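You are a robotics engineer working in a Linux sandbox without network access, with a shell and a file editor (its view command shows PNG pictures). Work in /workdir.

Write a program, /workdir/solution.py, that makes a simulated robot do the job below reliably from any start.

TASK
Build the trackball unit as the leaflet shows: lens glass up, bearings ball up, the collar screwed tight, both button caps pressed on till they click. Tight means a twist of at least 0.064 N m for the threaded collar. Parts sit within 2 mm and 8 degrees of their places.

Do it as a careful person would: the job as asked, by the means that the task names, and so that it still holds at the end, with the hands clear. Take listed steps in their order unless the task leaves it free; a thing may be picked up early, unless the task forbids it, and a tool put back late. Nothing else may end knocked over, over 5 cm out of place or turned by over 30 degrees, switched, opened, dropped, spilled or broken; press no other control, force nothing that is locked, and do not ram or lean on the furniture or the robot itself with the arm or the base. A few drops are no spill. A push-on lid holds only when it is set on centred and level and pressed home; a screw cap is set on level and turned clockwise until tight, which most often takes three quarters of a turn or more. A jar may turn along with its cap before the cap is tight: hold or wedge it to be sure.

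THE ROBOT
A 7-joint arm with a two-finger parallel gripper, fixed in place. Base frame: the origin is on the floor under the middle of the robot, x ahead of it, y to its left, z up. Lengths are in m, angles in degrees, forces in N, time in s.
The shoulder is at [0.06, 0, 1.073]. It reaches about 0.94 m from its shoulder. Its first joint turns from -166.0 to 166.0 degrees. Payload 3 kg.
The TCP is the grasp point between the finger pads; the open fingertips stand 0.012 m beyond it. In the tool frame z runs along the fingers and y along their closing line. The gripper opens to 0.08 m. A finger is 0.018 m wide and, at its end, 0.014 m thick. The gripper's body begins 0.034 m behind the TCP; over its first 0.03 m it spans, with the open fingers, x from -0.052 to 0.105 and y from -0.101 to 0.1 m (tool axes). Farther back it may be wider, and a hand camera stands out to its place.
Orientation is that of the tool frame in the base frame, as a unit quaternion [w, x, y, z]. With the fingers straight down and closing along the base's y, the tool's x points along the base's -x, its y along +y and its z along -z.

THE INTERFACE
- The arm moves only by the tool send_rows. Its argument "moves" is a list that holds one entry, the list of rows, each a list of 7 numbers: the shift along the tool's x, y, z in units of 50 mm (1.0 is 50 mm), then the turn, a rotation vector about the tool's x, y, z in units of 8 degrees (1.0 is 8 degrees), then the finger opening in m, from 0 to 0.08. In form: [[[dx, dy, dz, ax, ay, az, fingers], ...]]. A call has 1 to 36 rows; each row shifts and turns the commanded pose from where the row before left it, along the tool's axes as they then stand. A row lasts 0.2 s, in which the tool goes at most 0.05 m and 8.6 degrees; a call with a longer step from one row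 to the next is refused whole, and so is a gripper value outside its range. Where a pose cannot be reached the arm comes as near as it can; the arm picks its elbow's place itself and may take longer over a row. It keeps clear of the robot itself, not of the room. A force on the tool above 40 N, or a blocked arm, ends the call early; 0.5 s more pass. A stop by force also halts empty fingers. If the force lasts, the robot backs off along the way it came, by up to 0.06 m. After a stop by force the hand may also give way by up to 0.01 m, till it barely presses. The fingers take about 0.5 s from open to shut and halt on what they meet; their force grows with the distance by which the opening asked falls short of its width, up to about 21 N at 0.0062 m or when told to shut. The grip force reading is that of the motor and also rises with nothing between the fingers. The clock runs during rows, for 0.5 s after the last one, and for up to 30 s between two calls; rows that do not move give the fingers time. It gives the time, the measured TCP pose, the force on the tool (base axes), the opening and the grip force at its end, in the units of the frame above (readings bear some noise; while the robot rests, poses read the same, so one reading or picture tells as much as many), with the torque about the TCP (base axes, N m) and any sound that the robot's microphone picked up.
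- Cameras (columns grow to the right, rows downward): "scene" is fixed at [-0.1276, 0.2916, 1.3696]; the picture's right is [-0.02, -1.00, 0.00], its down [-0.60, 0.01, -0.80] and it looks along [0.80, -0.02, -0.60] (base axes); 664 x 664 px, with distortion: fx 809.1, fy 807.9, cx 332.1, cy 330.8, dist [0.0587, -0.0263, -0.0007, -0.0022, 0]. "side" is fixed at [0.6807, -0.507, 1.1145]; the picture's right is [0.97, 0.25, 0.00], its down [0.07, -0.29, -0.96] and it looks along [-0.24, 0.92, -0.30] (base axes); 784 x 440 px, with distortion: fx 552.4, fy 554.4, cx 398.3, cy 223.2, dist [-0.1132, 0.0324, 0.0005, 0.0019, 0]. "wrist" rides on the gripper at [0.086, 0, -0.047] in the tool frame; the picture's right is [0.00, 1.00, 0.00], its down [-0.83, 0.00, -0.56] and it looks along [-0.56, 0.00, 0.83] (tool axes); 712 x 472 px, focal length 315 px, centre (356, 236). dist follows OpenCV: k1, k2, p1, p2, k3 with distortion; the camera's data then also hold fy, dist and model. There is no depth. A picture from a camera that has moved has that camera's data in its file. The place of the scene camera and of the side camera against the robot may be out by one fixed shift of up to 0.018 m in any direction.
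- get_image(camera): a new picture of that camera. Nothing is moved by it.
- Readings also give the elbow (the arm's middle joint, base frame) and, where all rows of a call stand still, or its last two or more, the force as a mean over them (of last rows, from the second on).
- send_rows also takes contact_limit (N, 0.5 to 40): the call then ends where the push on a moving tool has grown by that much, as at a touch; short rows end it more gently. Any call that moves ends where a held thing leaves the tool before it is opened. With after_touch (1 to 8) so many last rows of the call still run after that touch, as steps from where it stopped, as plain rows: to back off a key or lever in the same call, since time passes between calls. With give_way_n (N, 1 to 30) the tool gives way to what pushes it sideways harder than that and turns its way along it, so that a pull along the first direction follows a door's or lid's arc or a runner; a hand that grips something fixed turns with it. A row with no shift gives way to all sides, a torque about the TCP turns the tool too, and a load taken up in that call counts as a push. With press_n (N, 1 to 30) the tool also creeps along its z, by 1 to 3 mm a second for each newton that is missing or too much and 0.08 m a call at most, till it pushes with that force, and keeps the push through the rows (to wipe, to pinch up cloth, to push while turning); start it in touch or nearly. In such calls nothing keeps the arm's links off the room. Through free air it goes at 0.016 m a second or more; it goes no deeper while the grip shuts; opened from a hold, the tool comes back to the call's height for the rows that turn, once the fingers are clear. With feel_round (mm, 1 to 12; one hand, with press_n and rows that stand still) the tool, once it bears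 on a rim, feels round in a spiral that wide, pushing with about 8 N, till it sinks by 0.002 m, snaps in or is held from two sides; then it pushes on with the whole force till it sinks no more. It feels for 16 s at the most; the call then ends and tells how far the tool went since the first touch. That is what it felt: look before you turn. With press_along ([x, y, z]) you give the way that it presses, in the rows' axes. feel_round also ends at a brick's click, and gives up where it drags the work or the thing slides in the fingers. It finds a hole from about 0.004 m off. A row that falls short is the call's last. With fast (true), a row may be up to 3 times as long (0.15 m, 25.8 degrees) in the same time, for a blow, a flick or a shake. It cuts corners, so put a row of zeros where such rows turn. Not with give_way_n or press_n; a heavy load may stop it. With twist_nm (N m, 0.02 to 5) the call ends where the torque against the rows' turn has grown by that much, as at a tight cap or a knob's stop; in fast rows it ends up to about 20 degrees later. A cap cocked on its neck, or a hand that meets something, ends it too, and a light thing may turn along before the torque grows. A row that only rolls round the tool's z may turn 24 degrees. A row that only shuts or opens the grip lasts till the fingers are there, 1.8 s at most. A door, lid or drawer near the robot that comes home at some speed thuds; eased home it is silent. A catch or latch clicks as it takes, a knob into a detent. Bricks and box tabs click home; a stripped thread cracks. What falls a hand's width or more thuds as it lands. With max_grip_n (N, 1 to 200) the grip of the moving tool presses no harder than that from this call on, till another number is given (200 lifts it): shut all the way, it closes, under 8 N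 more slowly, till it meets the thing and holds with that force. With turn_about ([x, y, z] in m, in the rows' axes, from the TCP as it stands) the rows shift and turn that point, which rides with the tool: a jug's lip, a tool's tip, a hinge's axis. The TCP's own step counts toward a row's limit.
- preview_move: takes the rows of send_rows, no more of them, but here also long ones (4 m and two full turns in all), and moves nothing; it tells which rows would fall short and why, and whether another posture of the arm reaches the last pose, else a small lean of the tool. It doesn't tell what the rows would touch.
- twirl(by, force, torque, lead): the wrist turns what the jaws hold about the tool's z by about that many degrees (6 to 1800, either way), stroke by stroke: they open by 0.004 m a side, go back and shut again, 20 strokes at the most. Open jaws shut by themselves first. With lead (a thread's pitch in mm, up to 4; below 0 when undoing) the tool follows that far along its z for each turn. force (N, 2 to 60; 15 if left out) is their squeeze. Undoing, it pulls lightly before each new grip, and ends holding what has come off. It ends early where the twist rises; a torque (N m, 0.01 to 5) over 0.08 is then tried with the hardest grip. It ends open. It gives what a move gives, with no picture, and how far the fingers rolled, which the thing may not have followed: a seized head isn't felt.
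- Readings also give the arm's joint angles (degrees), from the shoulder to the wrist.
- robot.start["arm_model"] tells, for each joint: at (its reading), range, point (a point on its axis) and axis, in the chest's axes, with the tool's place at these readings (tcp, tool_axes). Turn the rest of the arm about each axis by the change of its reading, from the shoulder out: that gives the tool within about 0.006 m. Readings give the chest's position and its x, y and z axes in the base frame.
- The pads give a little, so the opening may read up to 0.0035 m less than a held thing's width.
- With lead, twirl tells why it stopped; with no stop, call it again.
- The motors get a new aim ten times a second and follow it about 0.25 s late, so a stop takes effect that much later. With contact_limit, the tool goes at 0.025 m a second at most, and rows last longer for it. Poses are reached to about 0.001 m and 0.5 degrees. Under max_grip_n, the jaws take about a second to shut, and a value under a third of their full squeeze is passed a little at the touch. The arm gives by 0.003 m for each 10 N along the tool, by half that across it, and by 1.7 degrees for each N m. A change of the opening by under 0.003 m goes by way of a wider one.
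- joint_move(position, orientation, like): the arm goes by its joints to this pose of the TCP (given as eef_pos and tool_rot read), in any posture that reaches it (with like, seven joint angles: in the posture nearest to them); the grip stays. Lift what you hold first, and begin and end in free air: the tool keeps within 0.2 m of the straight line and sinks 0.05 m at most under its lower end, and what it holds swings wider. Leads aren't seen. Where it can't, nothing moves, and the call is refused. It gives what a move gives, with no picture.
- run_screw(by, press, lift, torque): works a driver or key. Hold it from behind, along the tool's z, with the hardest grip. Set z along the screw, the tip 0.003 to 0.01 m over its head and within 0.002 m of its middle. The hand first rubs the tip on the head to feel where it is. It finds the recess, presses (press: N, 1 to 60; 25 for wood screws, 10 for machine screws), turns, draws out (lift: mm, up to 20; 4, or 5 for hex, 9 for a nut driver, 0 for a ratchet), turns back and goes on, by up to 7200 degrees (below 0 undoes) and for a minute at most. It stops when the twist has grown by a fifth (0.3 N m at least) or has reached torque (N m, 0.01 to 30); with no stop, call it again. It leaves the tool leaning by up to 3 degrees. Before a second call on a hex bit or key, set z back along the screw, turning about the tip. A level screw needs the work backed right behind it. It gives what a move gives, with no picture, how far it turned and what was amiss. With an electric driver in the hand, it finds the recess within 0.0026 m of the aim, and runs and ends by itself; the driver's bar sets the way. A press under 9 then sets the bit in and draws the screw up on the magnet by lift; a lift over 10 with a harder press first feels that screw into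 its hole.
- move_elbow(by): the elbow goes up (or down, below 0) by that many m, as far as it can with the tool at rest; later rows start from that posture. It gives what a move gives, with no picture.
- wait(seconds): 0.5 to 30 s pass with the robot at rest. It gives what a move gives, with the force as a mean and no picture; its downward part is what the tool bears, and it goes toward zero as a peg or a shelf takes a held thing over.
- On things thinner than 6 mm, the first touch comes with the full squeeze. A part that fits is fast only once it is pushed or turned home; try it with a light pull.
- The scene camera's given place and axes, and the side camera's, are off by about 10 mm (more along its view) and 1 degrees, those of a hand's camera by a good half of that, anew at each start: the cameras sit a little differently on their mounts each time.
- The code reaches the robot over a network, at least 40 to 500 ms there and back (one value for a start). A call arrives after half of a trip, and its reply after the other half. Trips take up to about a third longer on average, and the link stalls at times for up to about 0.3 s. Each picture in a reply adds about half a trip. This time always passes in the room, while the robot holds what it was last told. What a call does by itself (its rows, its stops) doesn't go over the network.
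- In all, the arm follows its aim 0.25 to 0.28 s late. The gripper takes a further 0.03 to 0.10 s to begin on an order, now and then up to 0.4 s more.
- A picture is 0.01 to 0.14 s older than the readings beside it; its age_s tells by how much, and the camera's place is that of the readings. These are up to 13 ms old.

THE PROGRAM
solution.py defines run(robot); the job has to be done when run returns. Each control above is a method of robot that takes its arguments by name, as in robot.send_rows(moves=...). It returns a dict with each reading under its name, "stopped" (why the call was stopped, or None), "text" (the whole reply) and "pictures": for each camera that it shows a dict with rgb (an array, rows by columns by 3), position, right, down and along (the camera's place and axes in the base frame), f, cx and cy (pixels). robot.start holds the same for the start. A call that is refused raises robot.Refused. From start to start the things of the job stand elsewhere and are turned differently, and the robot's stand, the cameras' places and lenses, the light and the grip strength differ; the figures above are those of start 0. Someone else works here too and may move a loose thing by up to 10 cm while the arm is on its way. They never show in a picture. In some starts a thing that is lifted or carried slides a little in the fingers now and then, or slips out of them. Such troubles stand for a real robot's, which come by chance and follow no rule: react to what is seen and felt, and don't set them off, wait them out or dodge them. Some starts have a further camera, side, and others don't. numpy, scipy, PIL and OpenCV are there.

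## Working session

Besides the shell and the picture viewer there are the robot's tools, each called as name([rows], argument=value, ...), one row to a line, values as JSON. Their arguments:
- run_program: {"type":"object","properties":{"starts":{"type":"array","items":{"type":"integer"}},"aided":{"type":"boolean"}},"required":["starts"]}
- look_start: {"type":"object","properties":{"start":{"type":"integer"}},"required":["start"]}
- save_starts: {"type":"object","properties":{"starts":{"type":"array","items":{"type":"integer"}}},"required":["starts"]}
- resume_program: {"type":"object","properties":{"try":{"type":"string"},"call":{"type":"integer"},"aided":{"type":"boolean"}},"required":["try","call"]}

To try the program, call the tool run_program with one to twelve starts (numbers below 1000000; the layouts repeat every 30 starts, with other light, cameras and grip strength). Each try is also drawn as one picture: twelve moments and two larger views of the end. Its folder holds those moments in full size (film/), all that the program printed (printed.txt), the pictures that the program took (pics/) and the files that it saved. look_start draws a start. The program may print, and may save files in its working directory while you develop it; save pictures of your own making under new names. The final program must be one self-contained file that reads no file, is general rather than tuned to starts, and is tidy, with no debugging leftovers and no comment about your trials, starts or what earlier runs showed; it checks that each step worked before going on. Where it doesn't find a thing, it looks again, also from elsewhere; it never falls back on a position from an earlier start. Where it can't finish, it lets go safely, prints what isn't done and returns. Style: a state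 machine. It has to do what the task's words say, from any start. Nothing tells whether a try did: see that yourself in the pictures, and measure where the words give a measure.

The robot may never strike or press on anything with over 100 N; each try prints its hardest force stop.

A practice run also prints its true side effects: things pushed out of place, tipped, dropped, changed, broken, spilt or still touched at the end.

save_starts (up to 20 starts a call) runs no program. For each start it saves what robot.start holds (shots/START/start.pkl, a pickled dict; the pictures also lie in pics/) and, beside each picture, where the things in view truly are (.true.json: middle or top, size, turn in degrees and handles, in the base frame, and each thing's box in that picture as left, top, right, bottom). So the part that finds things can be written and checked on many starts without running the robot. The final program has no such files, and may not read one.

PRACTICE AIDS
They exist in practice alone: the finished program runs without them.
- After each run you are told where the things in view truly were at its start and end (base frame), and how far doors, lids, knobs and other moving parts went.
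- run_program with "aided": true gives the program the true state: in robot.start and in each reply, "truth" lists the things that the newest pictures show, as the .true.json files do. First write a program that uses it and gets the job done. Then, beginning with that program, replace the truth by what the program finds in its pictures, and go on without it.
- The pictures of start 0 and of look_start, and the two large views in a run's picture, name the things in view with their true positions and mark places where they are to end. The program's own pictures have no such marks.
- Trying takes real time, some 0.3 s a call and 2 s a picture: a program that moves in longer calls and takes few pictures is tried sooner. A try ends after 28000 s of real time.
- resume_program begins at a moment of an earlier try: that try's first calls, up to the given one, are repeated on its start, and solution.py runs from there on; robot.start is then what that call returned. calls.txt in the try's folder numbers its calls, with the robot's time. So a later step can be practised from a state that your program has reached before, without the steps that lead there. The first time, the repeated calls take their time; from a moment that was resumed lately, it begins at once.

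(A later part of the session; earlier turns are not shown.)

```bash
cd /workdir && cat src/00_head.py src/05_shapes.py src/10_arm.py
```

```text
"""Builds the trackball unit that the leaflet shows.

Lengths are in millimetres and angles in degrees; only class Arm and class View talk in metres.
"""
import itertools
from contextlib import suppress
from dataclasses import dataclass, field, replace
from functools import cached_property, partial

import cv2
import numpy as np
from scipy import ndimage
from scipy.optimize import least_squares
from scipy.spatial.transform import Rotation

UP = np.array([0.0, 0.0, 1.0])
SHOULDER = np.array([60.0, 0.0, 1073.0])
NOMINAL_TABLE = 740.0


class Trouble(Exception):
    """A step did not work; the state machine looks again and decides what to do."""


# ---------------------------------------------------------------- geometry

def rot_z(angle):
    c, s = np.cos(np.radians(angle)), np.sin(np.radians(angle))
    return np.array([[c, -s, 0], [s, c, 0], [0, 0, 1]])


def rot_y(angle):
    c, s = np.cos(np.radians(angle)), np.sin(np.radians(angle))
    return np.array([[c, 0, s], [0, 1, 0], [-s, 0, c]])


def polar(radius, angle, z=0.0):
    return rot_z(angle) @ [radius, 0, z]


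def bearing_of(vector):
    return np.degrees(np.arctan2(vector[1], vector[0]))


def azimuth(point):
    return bearing_of(point - SHOULDER)


def around_robot(radius, angle, z):
    return SHOULDER * [1, 1, 0] + polar(radius, angle, z)


def wrap(angle, low=-180.0, period=360.0):
    return (angle - low) % period + low


def flat(vector):
    """Horizontal length."""
    return np.hypot(vector[..., 0], vector[..., 1])


@dataclass(frozen=True)
class Pose:
    """A tool pose: fingers down, turned by yaw, the camera's side lifted by pitch."""
    p: np.ndarray
    yaw: float
    pitch: float = 0.0

    @property
    def R(self):
        return rot_z(self.yaw) @ np.diag([-1.0, 1.0, -1.0]) @ rot_y(self.pitch)

    def shifted(self, by):
        return replace(self, p=self.p + by)

    def at_height(self, z):
        return replace(self, p=np.array([self.p[0], self.p[1], z]))

    def turned(self, angle, pivot):
        return Pose(pivot + rot_z(angle) @ (self.p - pivot), self.yaw + angle, self.pitch)

    def unwound(self):
        """The same pose with its yaw in the range that the last joint covers."""
        ahead = azimuth(self.p)
        return replace(self, yaw=ahead + wrap(self.yaw - ahead, -135))

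    def towards(self, other, share):
        return Pose(self.p + share * (other.p - self.p), self.yaw + share * (other.yaw - self.yaw),
                    self.pitch + share * (other.pitch - self.pitch))

    def steps_to(self, other, shift, turn):
        count = max(np.linalg.norm(other.p - self.p) / shift,
                    np.hypot(other.yaw - self.yaw, other.pitch - self.pitch) / turn, 1)
        count = int(np.ceil(count - 1e-6))
        return [self.towards(other, (i + 1) / count) for i in range(count)]

    def spare_reach(self):
        """How much farther the arm could stretch; negative where the pose is out of reach."""
        if not -108 <= self.yaw - azimuth(self.p) <= 198:
            return -100.0
        along = self.R[:, 2]
        flange = self.p - 207 * along
        outward = flange - SHOULDER
        outward -= along * (outward @ along)
        wrist = flange - 88 * outward / np.linalg.norm(outward)
        return 719 - np.linalg.norm(wrist - SHOULDER)


# ---------------------------------------------------------------- shapes

def circle(radius, z, at=(0, 0), count=36):
    angles = np.arange(count) * 2 * np.pi / count
    return np.c_[at[0] + radius * np.cos(angles), at[1] + radius * np.sin(angles), np.full(count, z)]


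def lathe(*profile, at=(0, 0)):
    """Points of a body of revolution with these (radius, z) rings."""
    return np.vstack([circle(radius, z, at) for radius, z in profile])


def sphere(radius, z):
    return lathe(*[(radius * np.cos(a), z + radius * np.sin(a)) for a in np.radians(np.arange(-85, 90, 10))])


def slab(half_x, half_y, corner, *profile):
    """Points of a rounded rectangle with these (inset, z) rings."""
    rings = []
    for inset, z in profile:
        arc = circle(corner - inset, z)
        rings.append(arc + np.sign(arc.round(6)) * [half_x - corner, half_y - corner, 0])
    return np.vstack(rings)


def box(x, y, z):
    return np.array(list(itertools.product(x, y, z)), float)


def finger_bodies(opening):
    """Convex pieces of the two fingers in the tool frame."""
    inner = opening / 2
    tip = box((-9, 9), (inner - 1, inner + 14.5), (12, -8))
    shank = np.vstack([box((-9, 9), (inner + 3, inner + 16), (10,)),
                       box((-10.5, 10.5), (inner + 9, inner + 27), (-40,))])
    return [piece * [1, side, 1] for piece in (tip, shank) for side in (1, -1)]


# Edge contrasts: weights on red, green and blue by which the inside exceeds the outside.
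BRIGHT = np.array([0.3, 0.6, 0.1])
DARK = -BRIGHT
WARM = np.array([1.0, 0.0, -1.0])
BRASS = np.array([0.4, 0.0, -1.0])
RED = np.array([0.3, -0.9, -0.1])
COLD = np.array([-0.7, -0.3, 0.0])


@dataclass(eq=False)
class Kind:
    """A sort of thing, with its origin in the middle of its underside."""
    name: str
    bodies: list            # convex pieces that it is made of
    outline: list           # (convex piece, contrast) pairs whose edges show: the body, then marks on top
    colour: object = None   # test on (level, redness, blueness)
    count: int = 1
    knob: tuple = None      # height and radius of a mirror ball on it, which shows no steady edge

    @cached_property
    def points(self):
        return np.vstack(self.bodies)

    @cached_property
    def height(self):
        return self.points[:, 2].max()

    @cached_property
    def half(self):
        return self.points[:, :2].max(0)

    @cached_property
    def prisms(self):
        """Its pieces as upright prisms with round corners: (middle, half size, corner radius)."""
        prisms = []
        for body in self.bodies:
            middle, half = (body.max(0) + body.min(0)) / 2, np.ptp(body, axis=0) / 2
            corner = (half[:2].sum() - abs(body - middle)[:, :2].sum(1).max()) / (2 - np.sqrt(2))
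            prisms.append((middle, half, min(corner, *half[:2])))
        return prisms


def simple_kind(name, body, contrast, colour, marks=(), count=1):
    return Kind(name, [body], [(body, contrast), *marks], colour, count)


PINS = [polar(17.5, angle) for angle in (30, 150)]
POCKETS = [polar(13, angle) for angle in (90, 210, 330)]
SWITCHES = [polar(47, angle) for angle in (0, 180)]
PLATE_TOP, BOSS_TOP, PIN_TOP, TRAY_FLOOR, BOARD_STAND = 16.0, 24.0, 35.0, 4.0, 13.0

PLATE = slab(64, 38, 16, (6, 0), (0, 3.2), (0, 14), (1.5, PLATE_TOP))
HOUSINGS = [box((-3.83, 3.83), (-9.83, 9.83), (PLATE_TOP, 22.2)) + at for at in SWITCHES]
PLUNGERS = [box((-1.47, 1.47), (-6.97, -3.03), (22.5, 23.0)) + at for at in SWITCHES]
BOSS = lathe((23, PLATE_TOP), (23, BOSS_TOP))
FOOT = Kind("foot", [PLATE, *HOUSINGS, BOSS, *[lathe((2, BOSS_TOP), (2, PIN_TOP), at=at) for at in PINS]],
            [(PLATE, DARK), *[(body, DARK) for body in HOUSINGS], *[(body, BRIGHT) for body in PLUNGERS]])
TRAY = Kind("tray", [slab(90, 75, 7, (0, 0), (0, 13))], [(slab(90, 75, 7, (1.5, 12.5)), BRIGHT)])
STAND = Kind("board stand", [lathe((16, 0), (16, BOARD_STAND - TRAY_FLOOR))], [])
LEAFLET_LEAN = np.tan(np.radians(30))
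LEAFLET_FACE = np.array([[x, y, z] for x in (-210, 210) for y, z in ((2, 3.5), (150, 260))], float)
LEAFLET = Kind("leaflet", [np.vstack([LEAFLET_FACE, box((-210, 210), (-1, 196), (0,))])], [(LEAFLET_FACE, BRIGHT)])

BOARD = simple_kind("board", lathe((22, 0), (22, 1.6)), COLD,
                    lambda level, red, blue: (blue > 0.3) & (red < -0.1),
                    [(circle(3.3, 1.6, at), WARM) for at in PINS])
CARRIER = simple_kind("carrier", lathe((22, 0), (22, 14)), WARM,
                      lambda level, red, blue: (abs(blue + 0.2) < 0.1) & (abs(red - 0.09) < 0.08) & (level > 0.4),
                      [(circle(6.11, 14), DARK), *[(circle(5.11, 14, at), DARK) for at in POCKETS],
                       *[(circle(2.18, 14, at), DARK) for at in PINS]])
LENS = simple_kind("lens", lathe((5.7, 0), (5.9, 1), (5.9, 13)), DARK,
                   lambda level, red, blue: (red > -0.55) & ((level < 0.36) | (red < -0.15) & (blue < 0.25)),
                   [(circle(4.27, 13), BRIGHT)])
BEARING = Kind("bearing", [np.vstack([lathe((5, 0), (5, 11.5)), sphere(3, 13)])],
               [(lathe((4.65, 0), (4.97, 0.4), (4.97, 10.6), (3.35, 12.05)), BRASS), (circle(2.86, 12.1), -WARM)],
               lambda level, red, blue: (blue < -0.27) & (abs(red - 0.18) < 0.17), count=3, knob=(13, 3.5))
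BALL = Kind("ball", [sphere(17, 17)], [(sphere(16.7, 17), RED)], lambda level, red, blue: (red > 0.6) & (blue > -0.25))
COLLAR = simple_kind("collar", lathe((27, 0), (27.1, 30), (26.3, 36), (23.9, 44), (19.4, 52)), COLD,
                     lambda level, red, blue: (red < -0.45) & (blue < 0.27))
CAP_BODY = slab(9.85, 19.8, 4.1, (0, 0), (0, 10.5), (0.4, 11.4), (1.3, 11.85))
ORANGE_CAP = simple_kind("orange cap", CAP_BODY, WARM, lambda level, red, blue: (red > 0.4) & (blue < -0.3))
WHITE_CAP = simple_kind("white cap", CAP_BODY, 4 * WARM + 0.3 * BRIGHT,
                        lambda level, red, blue: (level > 1.15) & (abs(blue + 0.055) < 0.045) & (abs(red - 0.04) < 0.04),
                        [(slab(9.85, 19.8, 4.1, (0.3, 11.2)), BRIGHT)])
PARTS = (BOARD, COLLAR, BALL, CARRIER, ORANGE_CAP, WHITE_CAP, BEARING, LENS)
CAPS, SMALL, KEYED = (ORANGE_CAP, WHITE_CAP), (LENS, BEARING), (BOARD, CARRIER, ORANGE_CAP, WHITE_CAP)


@dataclass(eq=False)
class Thing:
    kind: Kind
    p: np.ndarray
    R: np.ndarray = field(default_factory=lambda: np.eye(3))
    score: float = 0.0
    sunk: float = -np.inf   # level below which it is out of sight

    @property
    def yaw(self):
        return bearing_of(self.R[:, 0])

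    @property
    def tilt(self):
        return np.degrees(np.arccos(np.clip(self.R[2, 2], -1, 1)))

    @property
    def middle(self):
        return self.at(UP * self.kind.height / 2)

    @property
    def bottom(self):
        return self.at(self.kind.points)[:, 2].min()

    @property
    def top(self):
        return self.at(self.kind.points)[:, 2].max()

    @property
    def bodies(self):
        return [self.at(body) for body in self.kind.bodies]

    def at(self, local):
        return local @ self.R.T + self.p

    def local(self, points):
        return (points - self.p) @ self.R

    def within(self, origin, axes):
        """This thing as seen from a frame."""
        return replace(self, p=(self.p - origin) @ axes, R=axes.T @ self.R)

    def carried(self, origin, axes):
        """The reverse of within."""
        return replace(self, p=origin + axes @ self.p, R=axes @ self.R)

    def moved(self, shift=0.0, turn=np.eye(3)):
        """Shifted, and turned about its middle."""
        return replace(self, p=self.middle + shift + turn @ (self.p - self.middle), R=turn @ self.R)


def resting(kind, xy, floor, R):
    """A thing with its middle over xy that rests on this level."""
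    thing = Thing(kind, np.zeros(3), R)
    return thing.moved(np.array([*(xy[:2] - thing.middle[:2]), floor - thing.bottom]))


# ---------------------------------------------------------------- the arm

LIGHT_TOUCH = 1.4   # N


class Arm:
    """Sends rows and keeps track of the pose that the arm was last told to take."""

    def __init__(self, robot):
        self.robot = robot
        self.reply = robot.start
        self.opening = 80.0
        self.squeeze = 200
        self.clicked = False
        self.aim = self.measured()
        self.aim_axes = self.axes

    @property
    def p(self):
        return 1000 * np.array(self.reply["eef_pos"])

    @property
    def axes(self):
        w, x, y, z = self.reply["tool_rot"]
        return Rotation.from_quat([x, y, z, w]).as_matrix()

    @property
    def width(self):
        return 1000 * self.reply["grip_width"]

    @property
    def force(self):
        return np.array(self.reply.get("mean force", self.reply["wrist_force"]))

    @property
    def twist(self):
        """The torque against a clockwise turn, in N m."""
        return self.reply["wrist_torque"][2]

    def measured(self):
        axes = self.axes
        yaw = bearing_of(axes[:, 1]) - 90
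        return Pose(self.p, yaw, np.degrees(np.arctan2(axes[2, 0], -axes[2, 2]))).unwound()

    def send(self, rows, **options):
        """Runs the rows; returns why they were stopped, or None."""
        for first in range(0, len(rows), 36):
            batch = [[float(value) for value in row] for row in rows[first:first + 36]]
            self.reply = self.robot.send_rows(moves=[batch], max_grip_n=self.squeeze, **options)
            self.clicked |= any(word in str(self.reply.get("heard")) for word in ("snap", "click"))
            if self.reply["stopped"]:
                return self.reply["stopped"]
        return None

    def move(self, *poses, shift=40, turn=8, rest=0, **options):
        """Goes through the poses in straight lines; returns why it was stopped, or None."""
        rows = []
        for goal in poses:
            for pose in self.aim.steps_to(goal, shift, turn):
                step = self.aim_axes.T @ (pose.p - self.aim.p) / 50
                twist = Rotation.from_matrix(self.aim_axes.T @ pose.R).as_rotvec(degrees=True) / 8
                rows.append([*step, *twist, self.opening / 1000])
                self.aim, self.aim_axes = pose, pose.R
        stopped = self.send(rows + [[0] * 6 + [self.opening / 1000]] * rest, **options)
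        if stopped:
            self.aim_here()
        return stopped

    def glide(self, *poses, **options):
        """A move that should meet nothing."""
        stopped = self.move(*poses, **options)
        if stopped:
            raise Trouble(stopped)

    def roll(self, angle, pace, **options):
        """Turns about the tool's own axis, clockwise as seen from above; returns why it was stopped, or None."""
        count = int(np.ceil(abs(angle) / pace))
        stopped = self.send([[0, 0, 0, 0, 0, angle / count / 8, self.opening / 1000]] * count, **options) if count else None
        self.aim_here()
        return stopped

    def aim_here(self):
        self.aim, self.aim_axes = self.measured(), self.axes

    def settle(self, goal, within):
        """Comes down onto a pose, and again with the miss allowed for, until it is hit closely or something is felt."""
        self.glide(goal.shifted(4 * UP), rest=2)
        miss = 0.3 * (self.p - self.aim.p) * [1, 1, 0]
        for _ in range(5):
            self.glide(goal.shifted(2.5 * UP - miss), goal.shifted(-miss), rest=2)
            if flat(self.p - goal.p) < within or self.force[2] > LIGHT_TOUCH:
                return
            miss += 0.7 * (self.p - goal.p)

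    def lower(self, z, limit):
        """Goes straight down to z, or until it touches something; returns whether it touched."""
        return bool(self.move(self.aim.shifted(UP * (z - self.p[2])), shift=2.5, contact_limit=limit))

    def rise_to(self, z):
        self.glide(self.aim.shifted(UP * max(0, z - self.p[2])), shift=8, rest=2)

    def grip(self, opening, squeeze=None):
        self.opening = float(np.clip(opening, 0, 80))
        self.squeeze = squeeze or self.squeeze
        self.send([[0] * 6 + [self.opening / 1000]])
```

```bash
cd /workdir && cat src/20_view.py src/25_fit.py
```

```text
# ---------------------------------------------------------------- the hand camera

CAMERA_PLACE = np.array([85.8, 0.0, -47.2])
CAMERA_AXES = rot_y(-34.234) @ rot_z(90)
MOUNT_SPREAD = np.array([6, 6, 8, 0.7, 0.7, 0.7])


@dataclass
class Optics:
    """What all pictures of the hand camera share."""
    mount: np.ndarray = field(default_factory=lambda: np.zeros(6))  # error of its seat: shift, turn
    table_colour: np.ndarray = field(default_factory=lambda: np.full(3, 128.0))


class View:
    """A picture of the hand camera."""

    def __init__(self, picture, optics, opening):
        self.rgb = np.ascontiguousarray(picture["rgb"])
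        self.focal = picture["f"]
        self.centre = np.array([picture["cx"], picture["cy"]])
        self.given_place = 1000 * np.asarray(picture["position"], float)
        self.given_axes = Rotation.from_matrix(
            np.array([picture["right"], picture["down"], picture["along"]]).T).as_matrix()
        self.tool_axes = self.given_axes @ CAMERA_AXES.T
        self.tcp = self.given_place - self.tool_axes @ CAMERA_PLACE
        self.optics = optics
        self.opening = opening
        self.masks = {}

    @cached_property
    def tone(self):
        """The picture with the table's colour scaled to 1."""
        return (self.rgb / self.optics.table_colour).astype(np.float32)

    @cached_property
    def linear(self):
        return self.tone ** 2.2

    @cached_property
    def colours(self):
        """Brightness, and how much redder and bluer than the table each pixel is."""
        red, green, blue = cv2.split(cv2.GaussianBlur(self.tone, (0, 0), 0.7) + 0.02)
        return green, np.log(red / green), np.log(blue / green)

    def mask_of(self, kind):
        if kind not in self.masks:
            self.masks[kind] = kind.colour(*self.colours)
        return self.masks[kind]

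    def camera(self, mount=None):
        mount = self.optics.mount if mount is None else mount
        turn = cv2.Rodrigues(np.radians(mount[3:]))[0]
        return self.given_place + self.given_axes @ mount[:3], self.given_axes @ turn

    def project(self, points, mount=None):
        place, axes = self.camera(mount)
        local = (points - place) @ axes
        return local[..., :2] / np.maximum(local[..., 2:], 1.0) * self.focal + self.centre

    def rays(self, pixels, mount=None):
        place, axes = self.camera(mount)
        local = (np.asarray(pixels, float) - self.centre) / self.focal
        rays = np.concatenate([local, np.ones_like(local[..., :1])], -1) @ axes.T
        return place, rays / np.linalg.norm(rays, axis=-1, keepdims=True)

    def on_level(self, pixels, z):
        place, rays = self.rays(pixels)
        return place + rays * ((z - place[2]) / np.minimum(rays[..., 2:], -0.02))

    def cover(self, bodies, grow=0):
        """Mask of the pixels that these convex bodies cover."""
        mask = np.zeros(self.rgb.shape[:2], np.uint8)
        place, axes = self.camera()
        for points in bodies:
            points = points[(points - place) @ axes[:, 2] > 5]
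            if len(points) > 2:
                hull = cv2.convexHull(np.clip(self.project(points), -4000, 4000).astype(np.float32))
                cv2.fillConvexPoly(mask, np.round(hull * 8).astype(np.int32), 1, shift=3)
        if grow:
            mask = cv2.dilate(mask, np.ones((2 * grow + 1, 2 * grow + 1), np.uint8))
        return mask > 0

    def open_pixels(self, bodies=()):
        """Mask of the pixels that neither the fingers nor these bodies (a list, or a function of the view) hide."""
        fingers = [part @ self.tool_axes.T + self.tcp for part in finger_bodies(self.opening)]
        mask = ~self.cover([*fingers, *(bodies(self) if callable(bodies) else bodies)], grow=2)
        mask[:2] = mask[-2:] = mask[:, :2] = mask[:, -2:] = False
        return mask


def sample(image, pixels, smooth=cv2.INTER_LINEAR):
    """The image at these pixel positions; zero outside it."""
    grid = pixels.reshape(len(pixels), -1, 2).astype(np.float32)
    values = cv2.remap(image.astype(np.float32, copy=False), grid[..., 0], grid[..., 1], smooth)
    return values.reshape(pixels.shape[:-1] + image.shape[2:])


def matched_features(views):
    """Pixel pairs that show the same spot: (first view, second view, pixels, pixels)."""
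    sift = cv2.SIFT_create(1500, contrastThreshold=0.02, enable_precise_upscale=True)
    found = []
    for view in views:
        grey = cv2.cvtColor(view.rgb, cv2.COLOR_RGB2GRAY)
        points, codes = sift.detectAndCompute(grey, None)
        found.append((np.array([point.pt for point in points]), codes))
    pairs = []
    for i, j in itertools.combinations(range(len(views)), 2):
        if min(len(found[i][0]), len(found[j][0])) < 2:
            continue
        best = [(a.queryIdx, a.trainIdx) for a, b in cv2.BFMatcher().knnMatch(found[i][1], found[j][1], k=2)
                if a.distance < 0.75 * b.distance]
        if best:
            first, second = np.array(best).T
            pairs.append((views[i], views[j], found[i][0][first], found[j][0][second]))
    return pairs


def triangulate(pairs, mount):
    """The points where the paired rays meet, their miss in pixels, and which of them can be real."""
    points, misses, real = [], [], []
    for first, second, pixels_a, pixels_b in pairs:
        (from_a, a), (from_b, b) = first.rays(pixels_a, mount), second.rays(pixels_b, mount)
        normal = np.cross(a, b)
        square = np.maximum((normal ** 2).sum(1), 1e-9)
        along_a = (np.cross(from_b - from_a, b) * normal).sum(1) / square
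        along_b = (np.cross(from_b - from_a, a) * normal).sum(1) / square
        points.append((from_a + a * along_a[:, None] + from_b + b * along_b[:, None]) / 2)
        gap = normal @ (from_b - from_a) / np.sqrt(square)
        misses.append(gap * first.focal / np.hypot(along_a, along_b))
        real.append((square > 0.01) & (np.minimum(along_a, along_b) > 140) & (np.maximum(along_a, along_b) < 900))
    return np.vstack(points), np.concatenate(misses), np.concatenate(real)


def calibrate_on_features(views, mount):
    """Sets mount so that the views agree; returns the spots of the scene that they agree on."""
    pairs = matched_features(views)
    if not pairs:
        return np.zeros((0, 3))
    for tolerance in (25, 8, 3, 1.5):
        _, miss, real = triangulate(pairs, mount)
        used = real & (abs(miss) < tolerance)

        def residuals(trial):
            return np.r_[triangulate(pairs, trial)[1][used], 0.4 * trial / MOUNT_SPREAD]

        mount[:] = least_squares(residuals, mount, loss="cauchy", f_scale=tolerance / 4).x
    points, miss, real = triangulate(pairs, mount)
    return points[real & (abs(miss) < 1)]


# ---------------------------------------------------------------- fitting outlines to edges

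def silhouette(view, body, spacing):
    """Points along the outline of a convex body, with their outward normals in the picture."""
    pixels = view.project(body)
    first = cv2.convexHull(pixels.astype(np.float32), returnPoints=False).ravel()
    second = np.roll(first, -1)
    sides = pixels[second] - pixels[first]
    lengths = np.maximum(np.linalg.norm(sides, axis=1), 1e-9)
    ends = np.cumsum(lengths)
    count = int(np.clip(ends[-1] / spacing, 12, 160))
    marks = (np.arange(count) + 0.5) * ends[-1] / count
    side = np.searchsorted(ends, marks)
    back = ((ends[side] - marks) / lengths[side])[:, None]
    normals = np.c_[sides[:, 1], -sides[:, 0]] / lengths[:, None]
    normals *= np.sign((normals * (pixels[first] - pixels[first].mean(0))).sum(1))[:, None]
    return body[first[side]] * back + body[second[side]] * (1 - back), normals[side]


def nearest_edges(view, pixels, normals, contrast, reach):
    """How far along each normal the edge lies, and how clear it is (0 to 1)."""
    steps = np.arange(-reach - 1, reach + 1.01, 0.25)
    line = pixels[:, None] + steps[:, None] * normals[:, None]
    beside = 0.7 * normals[:, None, ::-1] * [1, -1]
    profile = sum(sample(view.linear, line + k * beside, cv2.INTER_CUBIC) for k in (-1, 0, 1)) / 3
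    slope = -4 * ndimage.gaussian_filter1d((profile * contrast[:, None]).sum(2), 2.5, axis=1, order=1)
    clarity = slope / (ndimage.gaussian_filter1d(profile.mean(2), 4, axis=1) + 0.03)
    peaks = (slope >= np.roll(slope, 1, 1)) & (slope >= np.roll(slope, -1, 1))
    peaks[:, :3] = peaks[:, -3:] = False
    merit = peaks * np.sqrt(np.maximum(clarity, 0) * np.maximum(slope, 0)) * np.exp(-0.8 * (steps / reach) ** 2)
    rows, best = np.arange(len(pixels)), np.clip(merit.argmax(1), 1, len(steps) - 2)
    before, peak, after = (slope[rows, best + k] for k in (-1, 0, 1))
    offsets = steps[best] + np.clip((before - after) / np.minimum(before - 2 * peak + after, -1e-9) / 8, -0.25, 0.25)
    return offsets, (merit[rows, best] > 0) * np.clip(clarity[rows, best] / 0.08 - 0.25, 0, 1)


def edge_evidence(view, thing, visible, reach):
    """Visible outline points of a thing: (points, normals, offsets of the edges, their clarity)."""
    eye = view.camera()[0]
    top_shows = (eye - thing.middle) @ thing.R[:, 2] > 10
    found = [(*silhouette(view, thing.at(body), 2.5), contrast)
             for body, contrast in thing.kind.outline[:None if top_shows else 1]]
    points, normals = (np.vstack([entry[k] for entry in found]) for k in (0, 1))
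    contrast = np.vstack([np.tile(entry[2], (len(entry[0]), 1)) for entry in found])
    pixels = view.project(points)
    shown = (sample(visible, pixels) > 0.99) & (points[:, 2] > thing.sunk)
    if thing.kind.knob:
        to_knob = thing.at(UP * thing.kind.knob[0]) - points
        to_eye = (eye - points) / np.linalg.norm(eye - points, axis=1, keepdims=True)
        shown &= ((to_knob * to_eye).sum(1) < 1) | (np.linalg.norm(np.cross(to_knob, to_eye), axis=1) > thing.kind.knob[1])
    if not shown.any():
        return np.zeros((0, 3)), np.zeros((0, 2)), np.zeros(0), np.zeros(0)
    return points[shown], normals[shown], *nearest_edges(view, pixels[shown], normals[shown], contrast[shown], reach)


def freedoms(shifts=(), turns=()):
    """Ways in which a thing may differ from its guess, each as long as it is likely to go."""
    return np.array([[*shift, 0, 0, 0] for shift in shifts] + [[0, 0, 0, *turn] for turn in turns], float)


ON_LEVEL = freedoms([(20, 0, 0), (0, 20, 0)], [(0, 0, 20)])
UPRIGHT = freedoms(20 * np.eye(3), [(0, 0, 20)])
ANYHOW = freedoms(20 * np.eye(3), 20 * np.eye(3))


def displaced(thing, motion):
    return thing.moved(motion[:3], cv2.Rodrigues(np.radians(motion[3:]))[0])


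def edge_equations(view, thing, visible, reach, ways, with_mount=False):
    """Linear equations that pull the outline onto its edges, with robust weights."""
    points, normals, offsets, clarity = edge_evidence(view, thing, visible, reach)
    pixels = view.project(points)
    columns = [view.project(points + 1e-3 * (way[:3] + np.cross(np.radians(way[3:]), points - thing.middle)))
               for way in ways]
    if with_mount:
        columns += [view.project(points, view.optics.mount + 1e-3 * way) for way in np.diag(MOUNT_SPREAD)]
    slopes = np.array([((column - pixels) * normals).sum(1) * 1e3 for column in columns]).T
    return slopes, offsets, clarity


def robust_step(slopes, offsets, clarity, gone, scale):
    """Least-squares step that discounts stray edges; gone is how far the unknowns are from their guess."""
    step = np.zeros(len(gone))
    for width in (3 * scale, scale, scale, scale):
        weights = clarity / (1 + ((offsets - slopes @ step) / width) ** 2)
        step = np.linalg.solve((slopes.T * weights) @ slopes + np.eye(len(gone)), (slopes.T * weights) @ offsets - gone)
    return step


def fit(views, guess, ways=ON_LEVEL, reaches=(5, 3, 2, 2), hidden_by=()):
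    """Moves a thing until its outline lies on the edges; its score is the share that then does."""
    if not views:
        return replace(guess, score=0.0)
    masks = [view.open_pixels(hidden_by) for view in views]
    thing, gone = guess, np.zeros(len(ways))
    for reach in reaches:
        equations = [edge_equations(view, thing, mask, reach, ways) for view, mask in zip(views, masks)]
        gone = gone + robust_step(*map(np.concatenate, zip(*equations)), gone, max(0.3, reach / 6))
        thing = displaced(guess, gone @ ways)
    evidence = [edge_evidence(view, thing, mask, 2)[2:] for view, mask in zip(views, masks)]
    offsets, clarity = map(np.concatenate, zip(*evidence))
    return replace(thing, score=(clarity * np.exp(-(offsets / 0.9) ** 2)).sum() / max(len(offsets), 12))


def best_fit(views, guesses, **options):
    return max((fit(views, guess, **options) for guess in guesses), key=lambda thing: thing.score)


def calibrate_on_edges(views, things, hidden_by):
    """Refines the camera's seat together with these upright things; returns the things."""
    mount, things, size = views[0].optics.mount, list(things), len(UPRIGHT)
    for reach in (5, 4, 3, 2, 2, 2):
        equations = []
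        for view, (k, thing) in itertools.product(views, enumerate(things)):
            mask = view.open_pixels(hidden_by(view, thing))
            slopes, offsets, clarity = edge_equations(view, thing, mask, reach, UPRIGHT, with_mount=True)
            wide = np.zeros((len(slopes), size * len(things) + 6))
            wide[:, size * k:size * (k + 1)], wide[:, -6:] = slopes[:, :size], slopes[:, size:]
            equations.append((wide, offsets, clarity))
        gone = np.r_[np.zeros(size * len(things)), mount / MOUNT_SPREAD]
        step = robust_step(*map(np.concatenate, zip(*equations)), gone, max(0.3, reach / 6))
        things = [displaced(thing, way @ UPRIGHT) for thing, way in zip(things, step[:-6].reshape(-1, size))]
        mount += step[-6:] * MOUNT_SPREAD
    return things
```

```bash
cd /workdir && cat src/30_find.py src/40_world.py
```

```text
# ---------------------------------------------------------------- finding things

def work_heading(picture):
    """The direction in which a fixed camera sees the coloured parts, or None."""
    hue, purity, value = cv2.split(cv2.cvtColor(cv2.GaussianBlur(picture["rgb"], (3, 3), 0), cv2.COLOR_RGB2HSV))
    blue = (hue > 100) & (hue < 125) & (purity > 130) & (value > 45)
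    red = ((hue < 4) | (hue > 172)) & (purity > 150) & (value > 70)
    orange = (hue > 6) & (hue < 16) & (purity > 160) & (value > 100)
    place, headings = 1000 * np.asarray(picture["position"]), []
    for rows, columns in map(np.nonzero, (blue, red, orange)):
        rays = np.c_[columns - picture["cx"], rows - picture["cy"], np.full(len(rows), picture["f"])]
        rays = rays @ np.array([picture["right"], picture["down"], picture["along"]])
        spots = place + rays * (NOMINAL_TABLE - place[2]) / np.minimum(rays[:, 2:], -1) - SHOULDER
        spots = spots[abs(flat(spots) - 720) < 380]
        if len(spots) > 20:
            headings.append(np.median(bearing_of(spots.T)))
    return np.mean(headings) if headings else None


def commonest_colour(views):
    """The colour of the table: the bright grey that fills most of these pictures."""
    pixels = np.vstack([view.rgb[view.open_pixels()][::7] for view in views]).astype(float)
    counts = ndimage.gaussian_filter1d(np.bincount(pixels[:, 1].astype(int), minlength=256) * np.arange(256.0), 5)
    return np.median(pixels[abs(pixels[:, 1] - counts.argmax()) < 10], axis=0)


def find_leaflet(views, spots, table):
    """The leaflet's stand, from printed spots on its leaning face."""
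    spots = spots[(spots[:, 2] > table + 25) & (spots[:, 2] < table + 270) & (flat(spots - SHOULDER) < 1300)]
    if len(spots) < 8:
        return None
    lean, best = LEAFLET_LEAN, np.zeros((0, 3))
    for turn in azimuth(np.median(spots, axis=0)) - 90 + np.arange(-60, 60.0):
        local = spots @ rot_z(turn) - lean * (spots[:, 2:] - table) * [0, 1, 0]
        alike = abs(local[:, None, 1] - local[None, :, 1]) < 3
        if alike.sum(1).max() > len(best):
            yaw, best = turn, local[alike[alike.sum(1).argmax()]]
    if len(best) < 8:
        return None
    leaflet = Thing(LEAFLET, rot_z(yaw) @ [np.median(best[:, 0]), best[:, 1].mean(), table], rot_z(yaw))
    heights = np.arange(10, 150, 5.0)
    inside, outside = (np.vstack([np.c_[np.full_like(heights, side * x), lean * heights, heights] for side in (1, -1)])
                       for x in (208, 212))
    masks = [view.open_pixels() for view in views]

    def side_contrast(guess):
        total = 0
        for view, mask in zip(views, masks):
            a, b = view.project(guess.at(inside)), view.project(guess.at(outside))
            step = sample(view.colours[0], a) - sample(view.colours[0], b)
            total += (np.clip(step, -0.15, 0.15) * (sample(mask, a) * sample(mask, b) > 0.99)).sum()
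        return total

    for shifts in (np.arange(-200, 200, 3), np.arange(-8, 9)):
        leaflet = max((leaflet.moved(shift * leaflet.R[:, 0]) for shift in shifts), key=side_contrast)
        leaflet = fit(views, leaflet, reaches=(5, 3))
    return leaflet


class TopView:
    """The pictures merged into one seen from straight above."""
    CELL = 3.0

    def __init__(self, views, middle, z, hidden_by):
        ticks = np.arange(-540, 540, self.CELL)
        x, y = np.meshgrid(middle[0] + ticks, middle[1] + ticks)
        self.points = np.dstack([x, y, np.full_like(x, z)])
        layers = []
        for view in views:
            pixels = view.project(self.points)
            seen = sample(view.open_pixels(hidden_by), pixels) > 0.99
            layers.append(np.where(seen[..., None], sample(np.dstack(view.colours), pixels), np.inf))
        count = np.isfinite(layers).sum(0)
        median = np.take_along_axis(np.sort(layers, axis=0), count[None] // 2 % len(views), 0)[0]
        self.level, self.red, self.blue = np.where(count > 0, median, 0).transpose(2, 0, 1)

    def table_mask(self):
        return (abs(self.level - 1) < 0.3) & (abs(self.red) < 0.07) & (abs(self.blue) < 0.07)

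    def rectangles(self, kind, floor):
        """Likely places of the foot, which is darker than the table, or the tray, which is paler."""
        grey = (abs(self.red) < 0.08) & (abs(self.blue) < 0.1)
        shade = np.log(np.clip(self.level, 0.6, 1.35))
        inside = np.where(grey & (self.level > 0.3), shade - 3 * self.blue if kind is TRAY else -shade, 0)
        outside = np.where(grey & (self.level > 0), inside, 0.25)
        ticks = np.arange(-44, 45) * self.CELL
        grid, found = np.dstack([*np.meshgrid(ticks, ticks), np.zeros((len(ticks),) * 2)]), []
        for yaw in range(0, 180, 3):
            local = (grid @ rot_z(yaw))[..., :2]
            beyond, sides = abs(local) - kind.half, []
            for axis, side in itertools.product((0, 1), (1, -1)):
                here = (beyond.argmax(2) == axis) & (side * local[..., axis] > 0)
                inner, outer = (here & (abs(beyond.max(2) - offset) < 6) for offset in (-9, 9))
                sides.append(cv2.filter2D(inside.astype(np.float32), -1, inner / inner.sum())
                             - cv2.filter2D(outside.astype(np.float32), -1, outer / outer.sum()))
            response = (np.mean(sides, axis=0) + 0.5 * np.min(sides, axis=0)) * (flat(self.points - SHOULDER) < 950)
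            cell = np.unravel_index(response.argmax(), response.shape)
            found.append((response[cell], resting(kind, self.points[cell], floor, rot_z(yaw))))
        return [thing for _, thing in sorted(found, key=lambda entry: -entry[0])[:4]]


def patches(mask):
    """The outer contours of the patches in a mask."""
    mask = cv2.morphologyEx(mask.astype(np.uint8), cv2.MORPH_CLOSE, np.ones((3, 3), np.uint8))
    contours, links = cv2.findContours(mask, cv2.RETR_CCOMP, cv2.CHAIN_APPROX_NONE)
    return [contour[:, 0] for k, contour in enumerate(contours) if links[0, k, 3] < 0 and len(contour) >= 10]


def lying(heading):
    """The axes of a round part that lies on its side with its top toward this heading."""
    return rot_z(heading) @ rot_y(90)


def hole_pattern_yaw(view, thing):
    """The yaw of the board or the carrier, from its two pin holes."""
    top = 1.6 if thing.kind is BOARD else thing.kind.height
    holes = np.vstack([circle(3.0 if thing.kind is BOARD else 1.0, top, at, 10) for at in PINS])
    yaws = np.arange(0, 360, 2.0)
    pixels = view.project(np.array([thing.p + holes @ rot_z(yaw).T for yaw in yaws]))
    if thing.kind is BOARD:
        return yaws[sample(view.colours[1], pixels).reshape(len(yaws), 2, -1).mean(2).min(1).argmax()]
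    pockets = np.vstack([circle(2.5, top, at, 7) for at in POCKETS])
    more = view.project(np.array([thing.p + pockets @ rot_z(yaw).T for yaw in yaws]))
    return yaws[(sample(view.colours[0], pixels).mean(1) + sample(view.colours[0], more).mean(1)).argmin()]


def round_postures(kind, place, floor):
    return [resting(kind, place, floor, axes) for axes in [np.eye(3), *map(lying, range(0, 360, 45))]]


def postures(view, kind, contour, floor):
    """Guesses of how a thing of this kind may rest where this patch shows."""
    centre = cv2.minAreaRect(contour)[0]
    upright = resting(kind, view.on_level(centre, floor + kind.height / 2), floor, np.eye(3))
    if kind in CAPS:
        level = floor + (11 if kind is WHITE_CAP else 7)
        spots = view.on_level(contour, level)
        long_way = np.linalg.svd(spots - spots.mean(0), full_matrices=False)[2][0]
        return [resting(kind, view.on_level(centre, level), floor, rot_z(bearing_of(long_way) + 90))]
    if kind in KEYED:
        upright = fit([view], upright, reaches=(4,))
        return [resting(kind, upright.p, floor, rot_z(hole_pattern_yaw(view, upright)))]
    if kind in SMALL:
        return round_postures(kind, view.on_level(centre, floor + 6), floor)
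    return [upright]


def patch_match(view, thing, visible):
    """How well a thing's outline is filled by its colour and set off by another; None if it is hidden."""
    body = [thing.at(thing.kind.outline[0][0])]
    inside = view.cover(body)
    if not inside.any() or visible[inside].mean() < 0.6 or not sample(visible, view.project(thing.middle[None]))[0]:
        return None
    mask = view.mask_of(thing.kind)
    rim = view.cover(body, grow=5) & ~view.cover(body, grow=2) & visible
    return min(1, mask[inside & visible].mean() / 0.6) * (1 - mask[rim].sum() / max(rim.sum(), 1))


def sightings(view, kind, floor_under, hidden_by):
    """The things of this kind that one picture seems to show."""
    visible = view.open_pixels(hidden_by)
    for contour in patches(view.mask_of(kind) & visible):
        floor = floor_under(kind, view, contour.mean(0))
        place = view.on_level(contour.mean(0), floor + kind.height / 2)
        expected = view.project(resting(kind, place, floor, np.eye(3)).at(kind.points)).astype(np.float32)
        share = cv2.contourArea(cv2.convexHull(contour)) / max(cv2.contourArea(cv2.convexHull(expected)), 1)
        if 0.3 < share < 2.2 and flat(place - SHOULDER) < 1000:
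            thing = best_fit([view], postures(view, kind, contour, floor), reaches=(3, 2), hidden_by=hidden_by)
            thing.score *= patch_match(view, thing, visible) or 0
            if thing.score > 0.2:
                yield thing


def top_vote(view, thing):
    """Positive where a picture shows the glass of a lens or the ball of a bearing at its top, negative at its bottom."""
    toward = view.camera()[0] - thing.middle
    facing = toward @ thing.R[:, 2] / np.linalg.norm(toward)

    def brightness(points):
        return sample(view.colours[0], view.project(thing.at(points)))

    if thing.kind is LENS:
        glass = np.median(brightness(circle(1.2, 6.5 + 6.5 * np.sign(facing)))) > 0.42
        vote = (1 if glass == (facing > 0) else -1) * max(abs(facing) - 0.25, 0)
    else:
        glitter = brightness(sphere(1.4, 14.2)).std() - brightness(sphere(1.4, -2.2)).std()
        vote = glitter * max(0.5 - abs(facing), 0)
    return vote / (toward @ toward)


def right_way_up(views, thing, hidden_by):
    """A lens or bearing, turned end for end if the pictures show its top at the other end."""
    if sum(top_vote(view, thing) for view in views if patch_match(view, thing, view.open_pixels(hidden_by))) >= 0:
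        return thing
    return replace(thing, p=thing.at(UP * (13 if thing.kind is LENS else 12)), R=thing.R @ rot_y(180))


def agreement(views, thing, hidden_by):
    """How well the better half of the pictures show a thing; None if none has it in sight."""
    matches = [(view, patch_match(view, thing, view.open_pixels(hidden_by))) for view in views]
    scores = sorted(match * fit([view], thing, reaches=(), hidden_by=hidden_by).score
                    for view, match in matches if match is not None)
    return np.mean(scores[-max(2, len(scores) // 2):]) * (1 if len(scores) > 1 else 0.75) if scores else None


def same_spot(thing, other):
    return flat(thing.middle - other.middle) < thing.kind.half.min() + 5


def find_parts(views, kind, floor_under, hidden_by, known=()):
    """The things of this kind that the pictures agree on, the surest first; known ones are looked for in place too."""
    seen = sorted((thing for view in views for thing in sightings(view, kind, floor_under, hidden_by)),
                  key=lambda thing: -thing.score)
    clusters = [[thing] for thing in known]
    while seen:
        guesses = [thing for thing in seen if same_spot(thing, seen[0])]
        seen = [thing for thing in seen if thing not in guesses]
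        if kind in SMALL:
            guesses = round_postures(kind, np.median([thing.middle for thing in guesses], axis=0), guesses[0].bottom)
        clusters.append(guesses)
    masks, fitted, found = [view.open_pixels(hidden_by) for view in views], [], []
    for guesses in clusters:
        showing = [view for view, mask in zip(views, masks) if patch_match(view, guesses[0], mask) is not None]
        leaning = abs(wrap(guesses[0].tilt, -45, 90)) > 1 and len(showing) > 1
        thing = best_fit(showing, guesses, ways=ANYHOW if leaning else ON_LEVEL, reaches=(3, 2, 2), hidden_by=hidden_by)
        fitted.append(replace(thing, score=agreement(showing, thing, hidden_by) or 0))
    for thing in sorted(fitted, key=lambda thing: -thing.score):
        if thing.score > 0.33 and not any(same_spot(thing, other) for other in found):
            found.append(right_way_up(views, thing, hidden_by) if kind in SMALL else thing)
    return found


def find_tumbled(views, kind, hidden_by):
    """A thing of this kind at any height and in any posture, or None; for parts that have fallen."""
    centres = []
    for view in views:
        found = patches(view.mask_of(kind) & view.open_pixels(hidden_by))
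        centres.append([cv2.minAreaRect(patch)[0] for patch in sorted(found, key=len)[-4:]])
    pairs = [(views[i], views[j], np.array([a]), np.array([b])) for i, j in itertools.combinations(range(len(views)), 2)
             for a in centres[i] for b in centres[j]]
    if not pairs:
        return None
    points, misses, _ = triangulate(pairs, None)
    points = points[(abs(misses) < 12) & (abs(points[:, 2] - NOMINAL_TABLE - 40) < 42)]
    masks = [view.open_pixels(hidden_by) for view in views]
    leans = [(0, 0), (0, 180), *itertools.product(range(0, 360, 45), (25, 55, 90))]
    spins = {BOARD: range(0, 360, 20), CARRIER: range(0, 360, 20)}.get(kind, range(0, 180, 30) if kind in CAPS else (0,))

    def filled(thing):
        return sum(patch_match(view, thing, mask) or 0 for view, mask in zip(views, masks))

    def placed(point, axes):
        return Thing(kind, point - axes[:, 2] * kind.height / 2, axes)

    best = None
    for point in sorted(points, key=lambda point: -filled(placed(point, np.eye(3))))[:2]:
        guesses = [placed(point, rot_z(heading) @ rot_y(lean) @ rot_z(spin)) for heading, lean in leans for spin in spins]
        guesses = sorted(guesses, key=lambda guess: -fit(views, guess, UPRIGHT, (6,), hidden_by).score)[:8]
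        thing = best_fit(views, guesses, ways=ANYHOW, reaches=(8, 5, 3, 2, 2), hidden_by=hidden_by)
        thing.score = agreement(views, thing, hidden_by) or 0
        if thing.score > (best.score if best else 0.33):
            best = thing
    return right_way_up(views, best, hidden_by) if best and kind in SMALL else best
# ---------------------------------------------------------------- what is where, and what fits between

def shell(x, y, z, spacing):
    """Points on the faces of a box."""
    ticks = [np.linspace(*span, int(np.ceil(np.ptp(span) / spacing)) + 1) for span in (x, y, z)]
    points = box(*ticks)
    return points[((points == points.min(0)) | (points == points.max(0))).any(1)]


FINGER = np.vstack([shell((-9, 9), (0, 14), (-9, 12), 3.1),
                    *[shell((-10, 10), (2, 14 + 0.48 * (-z - 9)), (z, z), 5) for z in (-15, -21, -27, -33)]])
HAND_BODY = np.vstack([shell((-22, 22), (-102, 102), (-60, -34), 10), shell((-32, 32), (-102, 102), (-105, -62), 16),
                       shell((-52, -30), (-25, 25), (-90, -48), 10), shell((30, 85), (-12, 12), (-100, -66), 14),
                       shell((-21, 21), (-13, 13), (-26, 0), 9) @ CAMERA_AXES.T + CAMERA_PLACE,
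                       shell((-48, 75), (-75, 75), (-170, -108), 25), shell((-55, 55), (-55, 55), (-290, -170), 30)])
BODY_MARGIN = 3.0


def prism_distance(local, half, corner):
    beyond = abs(local) - half
    side = beyond[:, :2] + corner
    outward = flat(np.maximum(side, 0)) + np.minimum(side.max(1), 0) - corner
    return np.hypot(np.maximum(outward, 0), np.maximum(beyond[:, 2], 0)) + np.minimum(np.maximum(outward, beyond[:, 2]), 0)


def distance_to(thing, points):
    """Distances from a thing's surface, negative inside it."""
    local = thing.local(points)
    if thing.kind is LEAFLET:
        x, y, z = local.T
        front, back = (LEAFLET_LEAN * z - y - 2) * 0.866, y - 196 + 0.17 * z
        beyond = np.c_[abs(x) - 210, np.maximum.reduce([front, back, z - 266])]
        return flat(np.maximum(beyond, 0)) + np.minimum(beyond.max(1), 0)
    if thing.kind is TRAY:
        outward = prism_distance(local * [1, 1, 0], np.array([*TRAY.half, 1000]), 7)
        rim = np.c_[abs(outward + 2) - 2, local[:, 2] - TRAY.height]
        return np.minimum(flat(np.maximum(rim, 0)) + np.minimum(rim.max(1), 0),
                          np.maximum(outward, local[:, 2] - TRAY_FLOOR))
    return np.min([prism_distance(local - middle, half, corner) for middle, half, corner in thing.kind.prisms], axis=0)


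@dataclass
class World:
    table: float = NOMINAL_TABLE
    leaflet: Thing = None
    tray: Thing = None
    stand: Thing = None
    foot: Thing = None
    top_view: TopView = None
    loose: list = field(default_factory=list)
    fitted: list = field(default_factory=list)   # the parts that are on the foot, in its frame

    @property
    def mounted(self):
        return [part.carried(self.foot.p, self.foot.R) for part in self.fitted if self.foot]

    @property
    def things(self):
        fixed = [self.leaflet, self.tray, self.stand, self.foot]
        return [thing for thing in fixed if thing] + self.loose + self.mounted

    def without(self, thing):
        return replace(self, loose=[other for other in self.loose if other is not thing])

    def parts(self, kind):
        return [thing for thing in self.loose if thing.kind is kind]

    def hiding(self, view, thing, load=None):
        """The bodies that may stand between the camera and a thing."""
        eye, level, bodies = view.camera()[0], max(thing.bottom, thing.sunk) + 2, []
        for other in self.things + ([load.carried(view.tcp, view.tool_axes)] if load else []):
            itself = other.kind is thing.kind and (thing.kind.count == 1 or flat(other.middle - thing.middle) < 9)
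            if itself or other.kind in (TRAY, STAND):
                continue
            for body in other.bodies:
                over = body[:, 2].min() > level and flat(body.mean(0) - thing.p) < thing.kind.half.max()
                before = body[:, 2].max() > level and flat(body.mean(0) - eye) < flat(thing.middle - eye) - 3
                if over or before:
                    bodies.append(body)
        return bodies

    def floor_under(self, kind, view, pixel):
        """The level on which a part stands that shows at this pixel."""
        def over(thing, level, inset):
            place = view.on_level(pixel, self.table + level + kind.height / 2)
            return thing and (abs(thing.local(place)[:2]) < thing.kind.half - inset).all()

        if kind is BOARD and over(self.stand or self.tray, BOARD_STAND, 3):
            return self.table + BOARD_STAND
        if over(self.foot, PLATE_TOP, 3):
            return self.table + PLATE_TOP
        return self.table + (TRAY_FLOOR if over(self.tray, TRAY_FLOOR, 5) else 0)

    @property
    def screens(self):
        """The bodies behind which loose parts may hide."""
        return [body for thing in [self.leaflet, *self.mounted] for body in thing.bodies] + self.foot.bodies[1:]

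    def missing(self, kind):
        return kind.count - sum(part.kind is kind for part in self.fitted + self.loose)

    def update(self, views, held=None):
        """Enters the loose parts that these pictures show and strikes those that are gone; returns the seen ones."""
        hidden, seen = self.screens + (held.bodies if held else []), []
        for kind in PARTS:
            known = self.parts(kind)
            room = self.missing(kind) + len(known) - bool(held and held.kind is kind)
            found = find_parts(views, kind, self.floor_under, hidden, known) if room > 0 else []
            ranked = [(new.score + any(same_spot(old, new) for old in known), new) for new in found]
            for old in known:
                matches = [patch_match(view, old, view.open_pixels(hidden)) for view in views]
                matches = [match for match in matches if match is not None]
                gone = len(matches) >= min(len(views), 2) > 0 and max(matches) < 0.15
                if not gone and not any(same_spot(old, new) for new in found):
                    ranked.append((0.5, old))
            kept = [thing for _, thing in sorted(ranked, key=lambda entry: -entry[0])[:room]]
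            self.loose = [thing for thing in self.loose if thing.kind is not kind] + kept
            seen += [thing for thing in kept if thing in found]
            hidden = hidden + [body for thing in kept if thing in found or kind is COLLAR for body in thing.bodies]
        return seen

    def enter_tumbled(self, views, kind, instead_of=None):
        """Enters a part that leans or lies on something, if the pictures show that better; returns it or None."""
        others = self.without(instead_of).loose
        part = find_tumbled(views, kind, self.screens + [body for thing in others for body in thing.bodies])
        if not part or instead_of and part.score < instead_of.score + 0.12:
            return None
        self.loose = others + [part]
        return part

    def distance(self, points, limit=40.0):
        """Least distance of each point from the table or any thing, up to limit."""
        least = np.minimum(points[:, 2] - self.table, limit)
        for thing in self.things:
            size = np.linalg.norm([*thing.kind.half, thing.kind.height / 2]) + limit
            near = ((points - thing.middle) ** 2).sum(1) < size ** 2
            if near.any():
                least[near] = np.minimum(least[near], distance_to(thing, points[near]))
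        return least

    def clearance(self, pose, opening, load=None):
        """Free space round the hand and its load (a thing in its frame); negative if it cannot be there.

        The space under the fingers counts tenfold, as heights are known much better than places.
        """
        if pose.spare_reach() < 5:
            return pose.spare_reach() - 50
        finger = FINGER + [0, opening / 2, 0]
        close = [finger, finger * [1, -1, 1]] + ([load.at(load.kind.points[::2])] if load else [])
        close = np.vstack(close) @ pose.R.T + pose.p
        room = self.distance(close).min()
        if 0 < room < 10:
            room = min(10 * room, self.distance(close + 9 * room * UP).min())
        return min(room, self.distance(HAND_BODY @ pose.R.T + pose.p).min() - BODY_MARGIN)

    def route(self, start, goal, opening, load=None):
        """Way points that pass over everything, from above start to above goal; None if there are none."""
        def raised(pose, height):
            finger = FINGER + [0, opening / 2, 0]
            points = np.vstack([finger, HAND_BODY] + ([load.at(load.kind.points)] if load else []))
            return pose.shifted(UP * max(0, self.table + height - (points @ pose.R[2] + pose.p[2]).min()))

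        def free(way):
            poses = [pose for a, b in zip(way, way[1:]) for pose in a.steps_to(b, 15, 8)]
            least = min(8, *(self.clearance(end, opening, load) - 1 for end in (way[0], way[-1])))
            return least > -1 and all(self.clearance(pose, opening, load) >= least for pose in poses)

        for back, height in sorted(itertools.product((0, 50, 110, 180), (58, 85, 115, 160, 220)), key=sum):
            ends = [raised(pose, height) for pose in (start, goal)]
            inner = [pose.shifted(-polar(min(back, max(0, flat(pose.p - SHOULDER) - 480)), azimuth(pose.p)))
                     for pose in ends]
            way = [ends[0], *inner, ends[1]]
            if free(way):
                return way
        return None

    def viewpoints(self, target, distance, best_pitch):
        """Poses, one for each yaw that allows it, from which the hand camera has a free view of target."""
        poses, pitches = [], sorted((0, 20, 35, 50, -10), key=lambda pitch: abs(pitch - best_pitch + 3))
        in_the_way = replace(self, foot=None) if flat(target - self.foot.p) < 30 else self
        for turn in range(-105, 196, 15):
            for pitch, off_axis in itertools.product(pitches, (0, -15, -27)):
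                pose = Pose(np.zeros(3), azimuth(target) + turn, pitch)
                ray = pose.R @ CAMERA_AXES @ [0, np.sin(np.radians(off_axis)), np.cos(np.radians(off_axis))]
                pose = pose.shifted(target - distance * ray - pose.R @ CAMERA_PLACE)
                sight = target - ray * np.arange(45, distance, 8)[:, None]
                if (ray[2] < -0.6 and pose.p[2] > self.table + 70 and in_the_way.distance(sight).min() > 6
                        and self.clearance(pose, 80) > 10):
                    poses.append(pose)
                    break
        return poses

    def free_spots(self, near):
        """Places on the bare table, well within reach, with the roomiest and nearest first."""
        top = self.top_view
        bare = ndimage.distance_transform_edt(ndimage.binary_closing(top.table_mask(), iterations=3)) * top.CELL
        spots, bare = top.points[::6, ::6].reshape(-1, 3) * [1, 1, 0] + UP * self.table, bare[::6, ::6].ravel()
        usable = (bare > 36) & (abs(flat(spots - SHOULDER) - 600) < 130)
        spots, bare = spots[usable], bare[usable]
        room = replace(self, table=-np.inf).distance(spots + UP * 8, limit=80)
        merit = np.minimum(room, bare + 15) - 0.05 * flat(spots - near)
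        return [spots[k] for k in np.argsort(-merit) if room[k] > 40]
```

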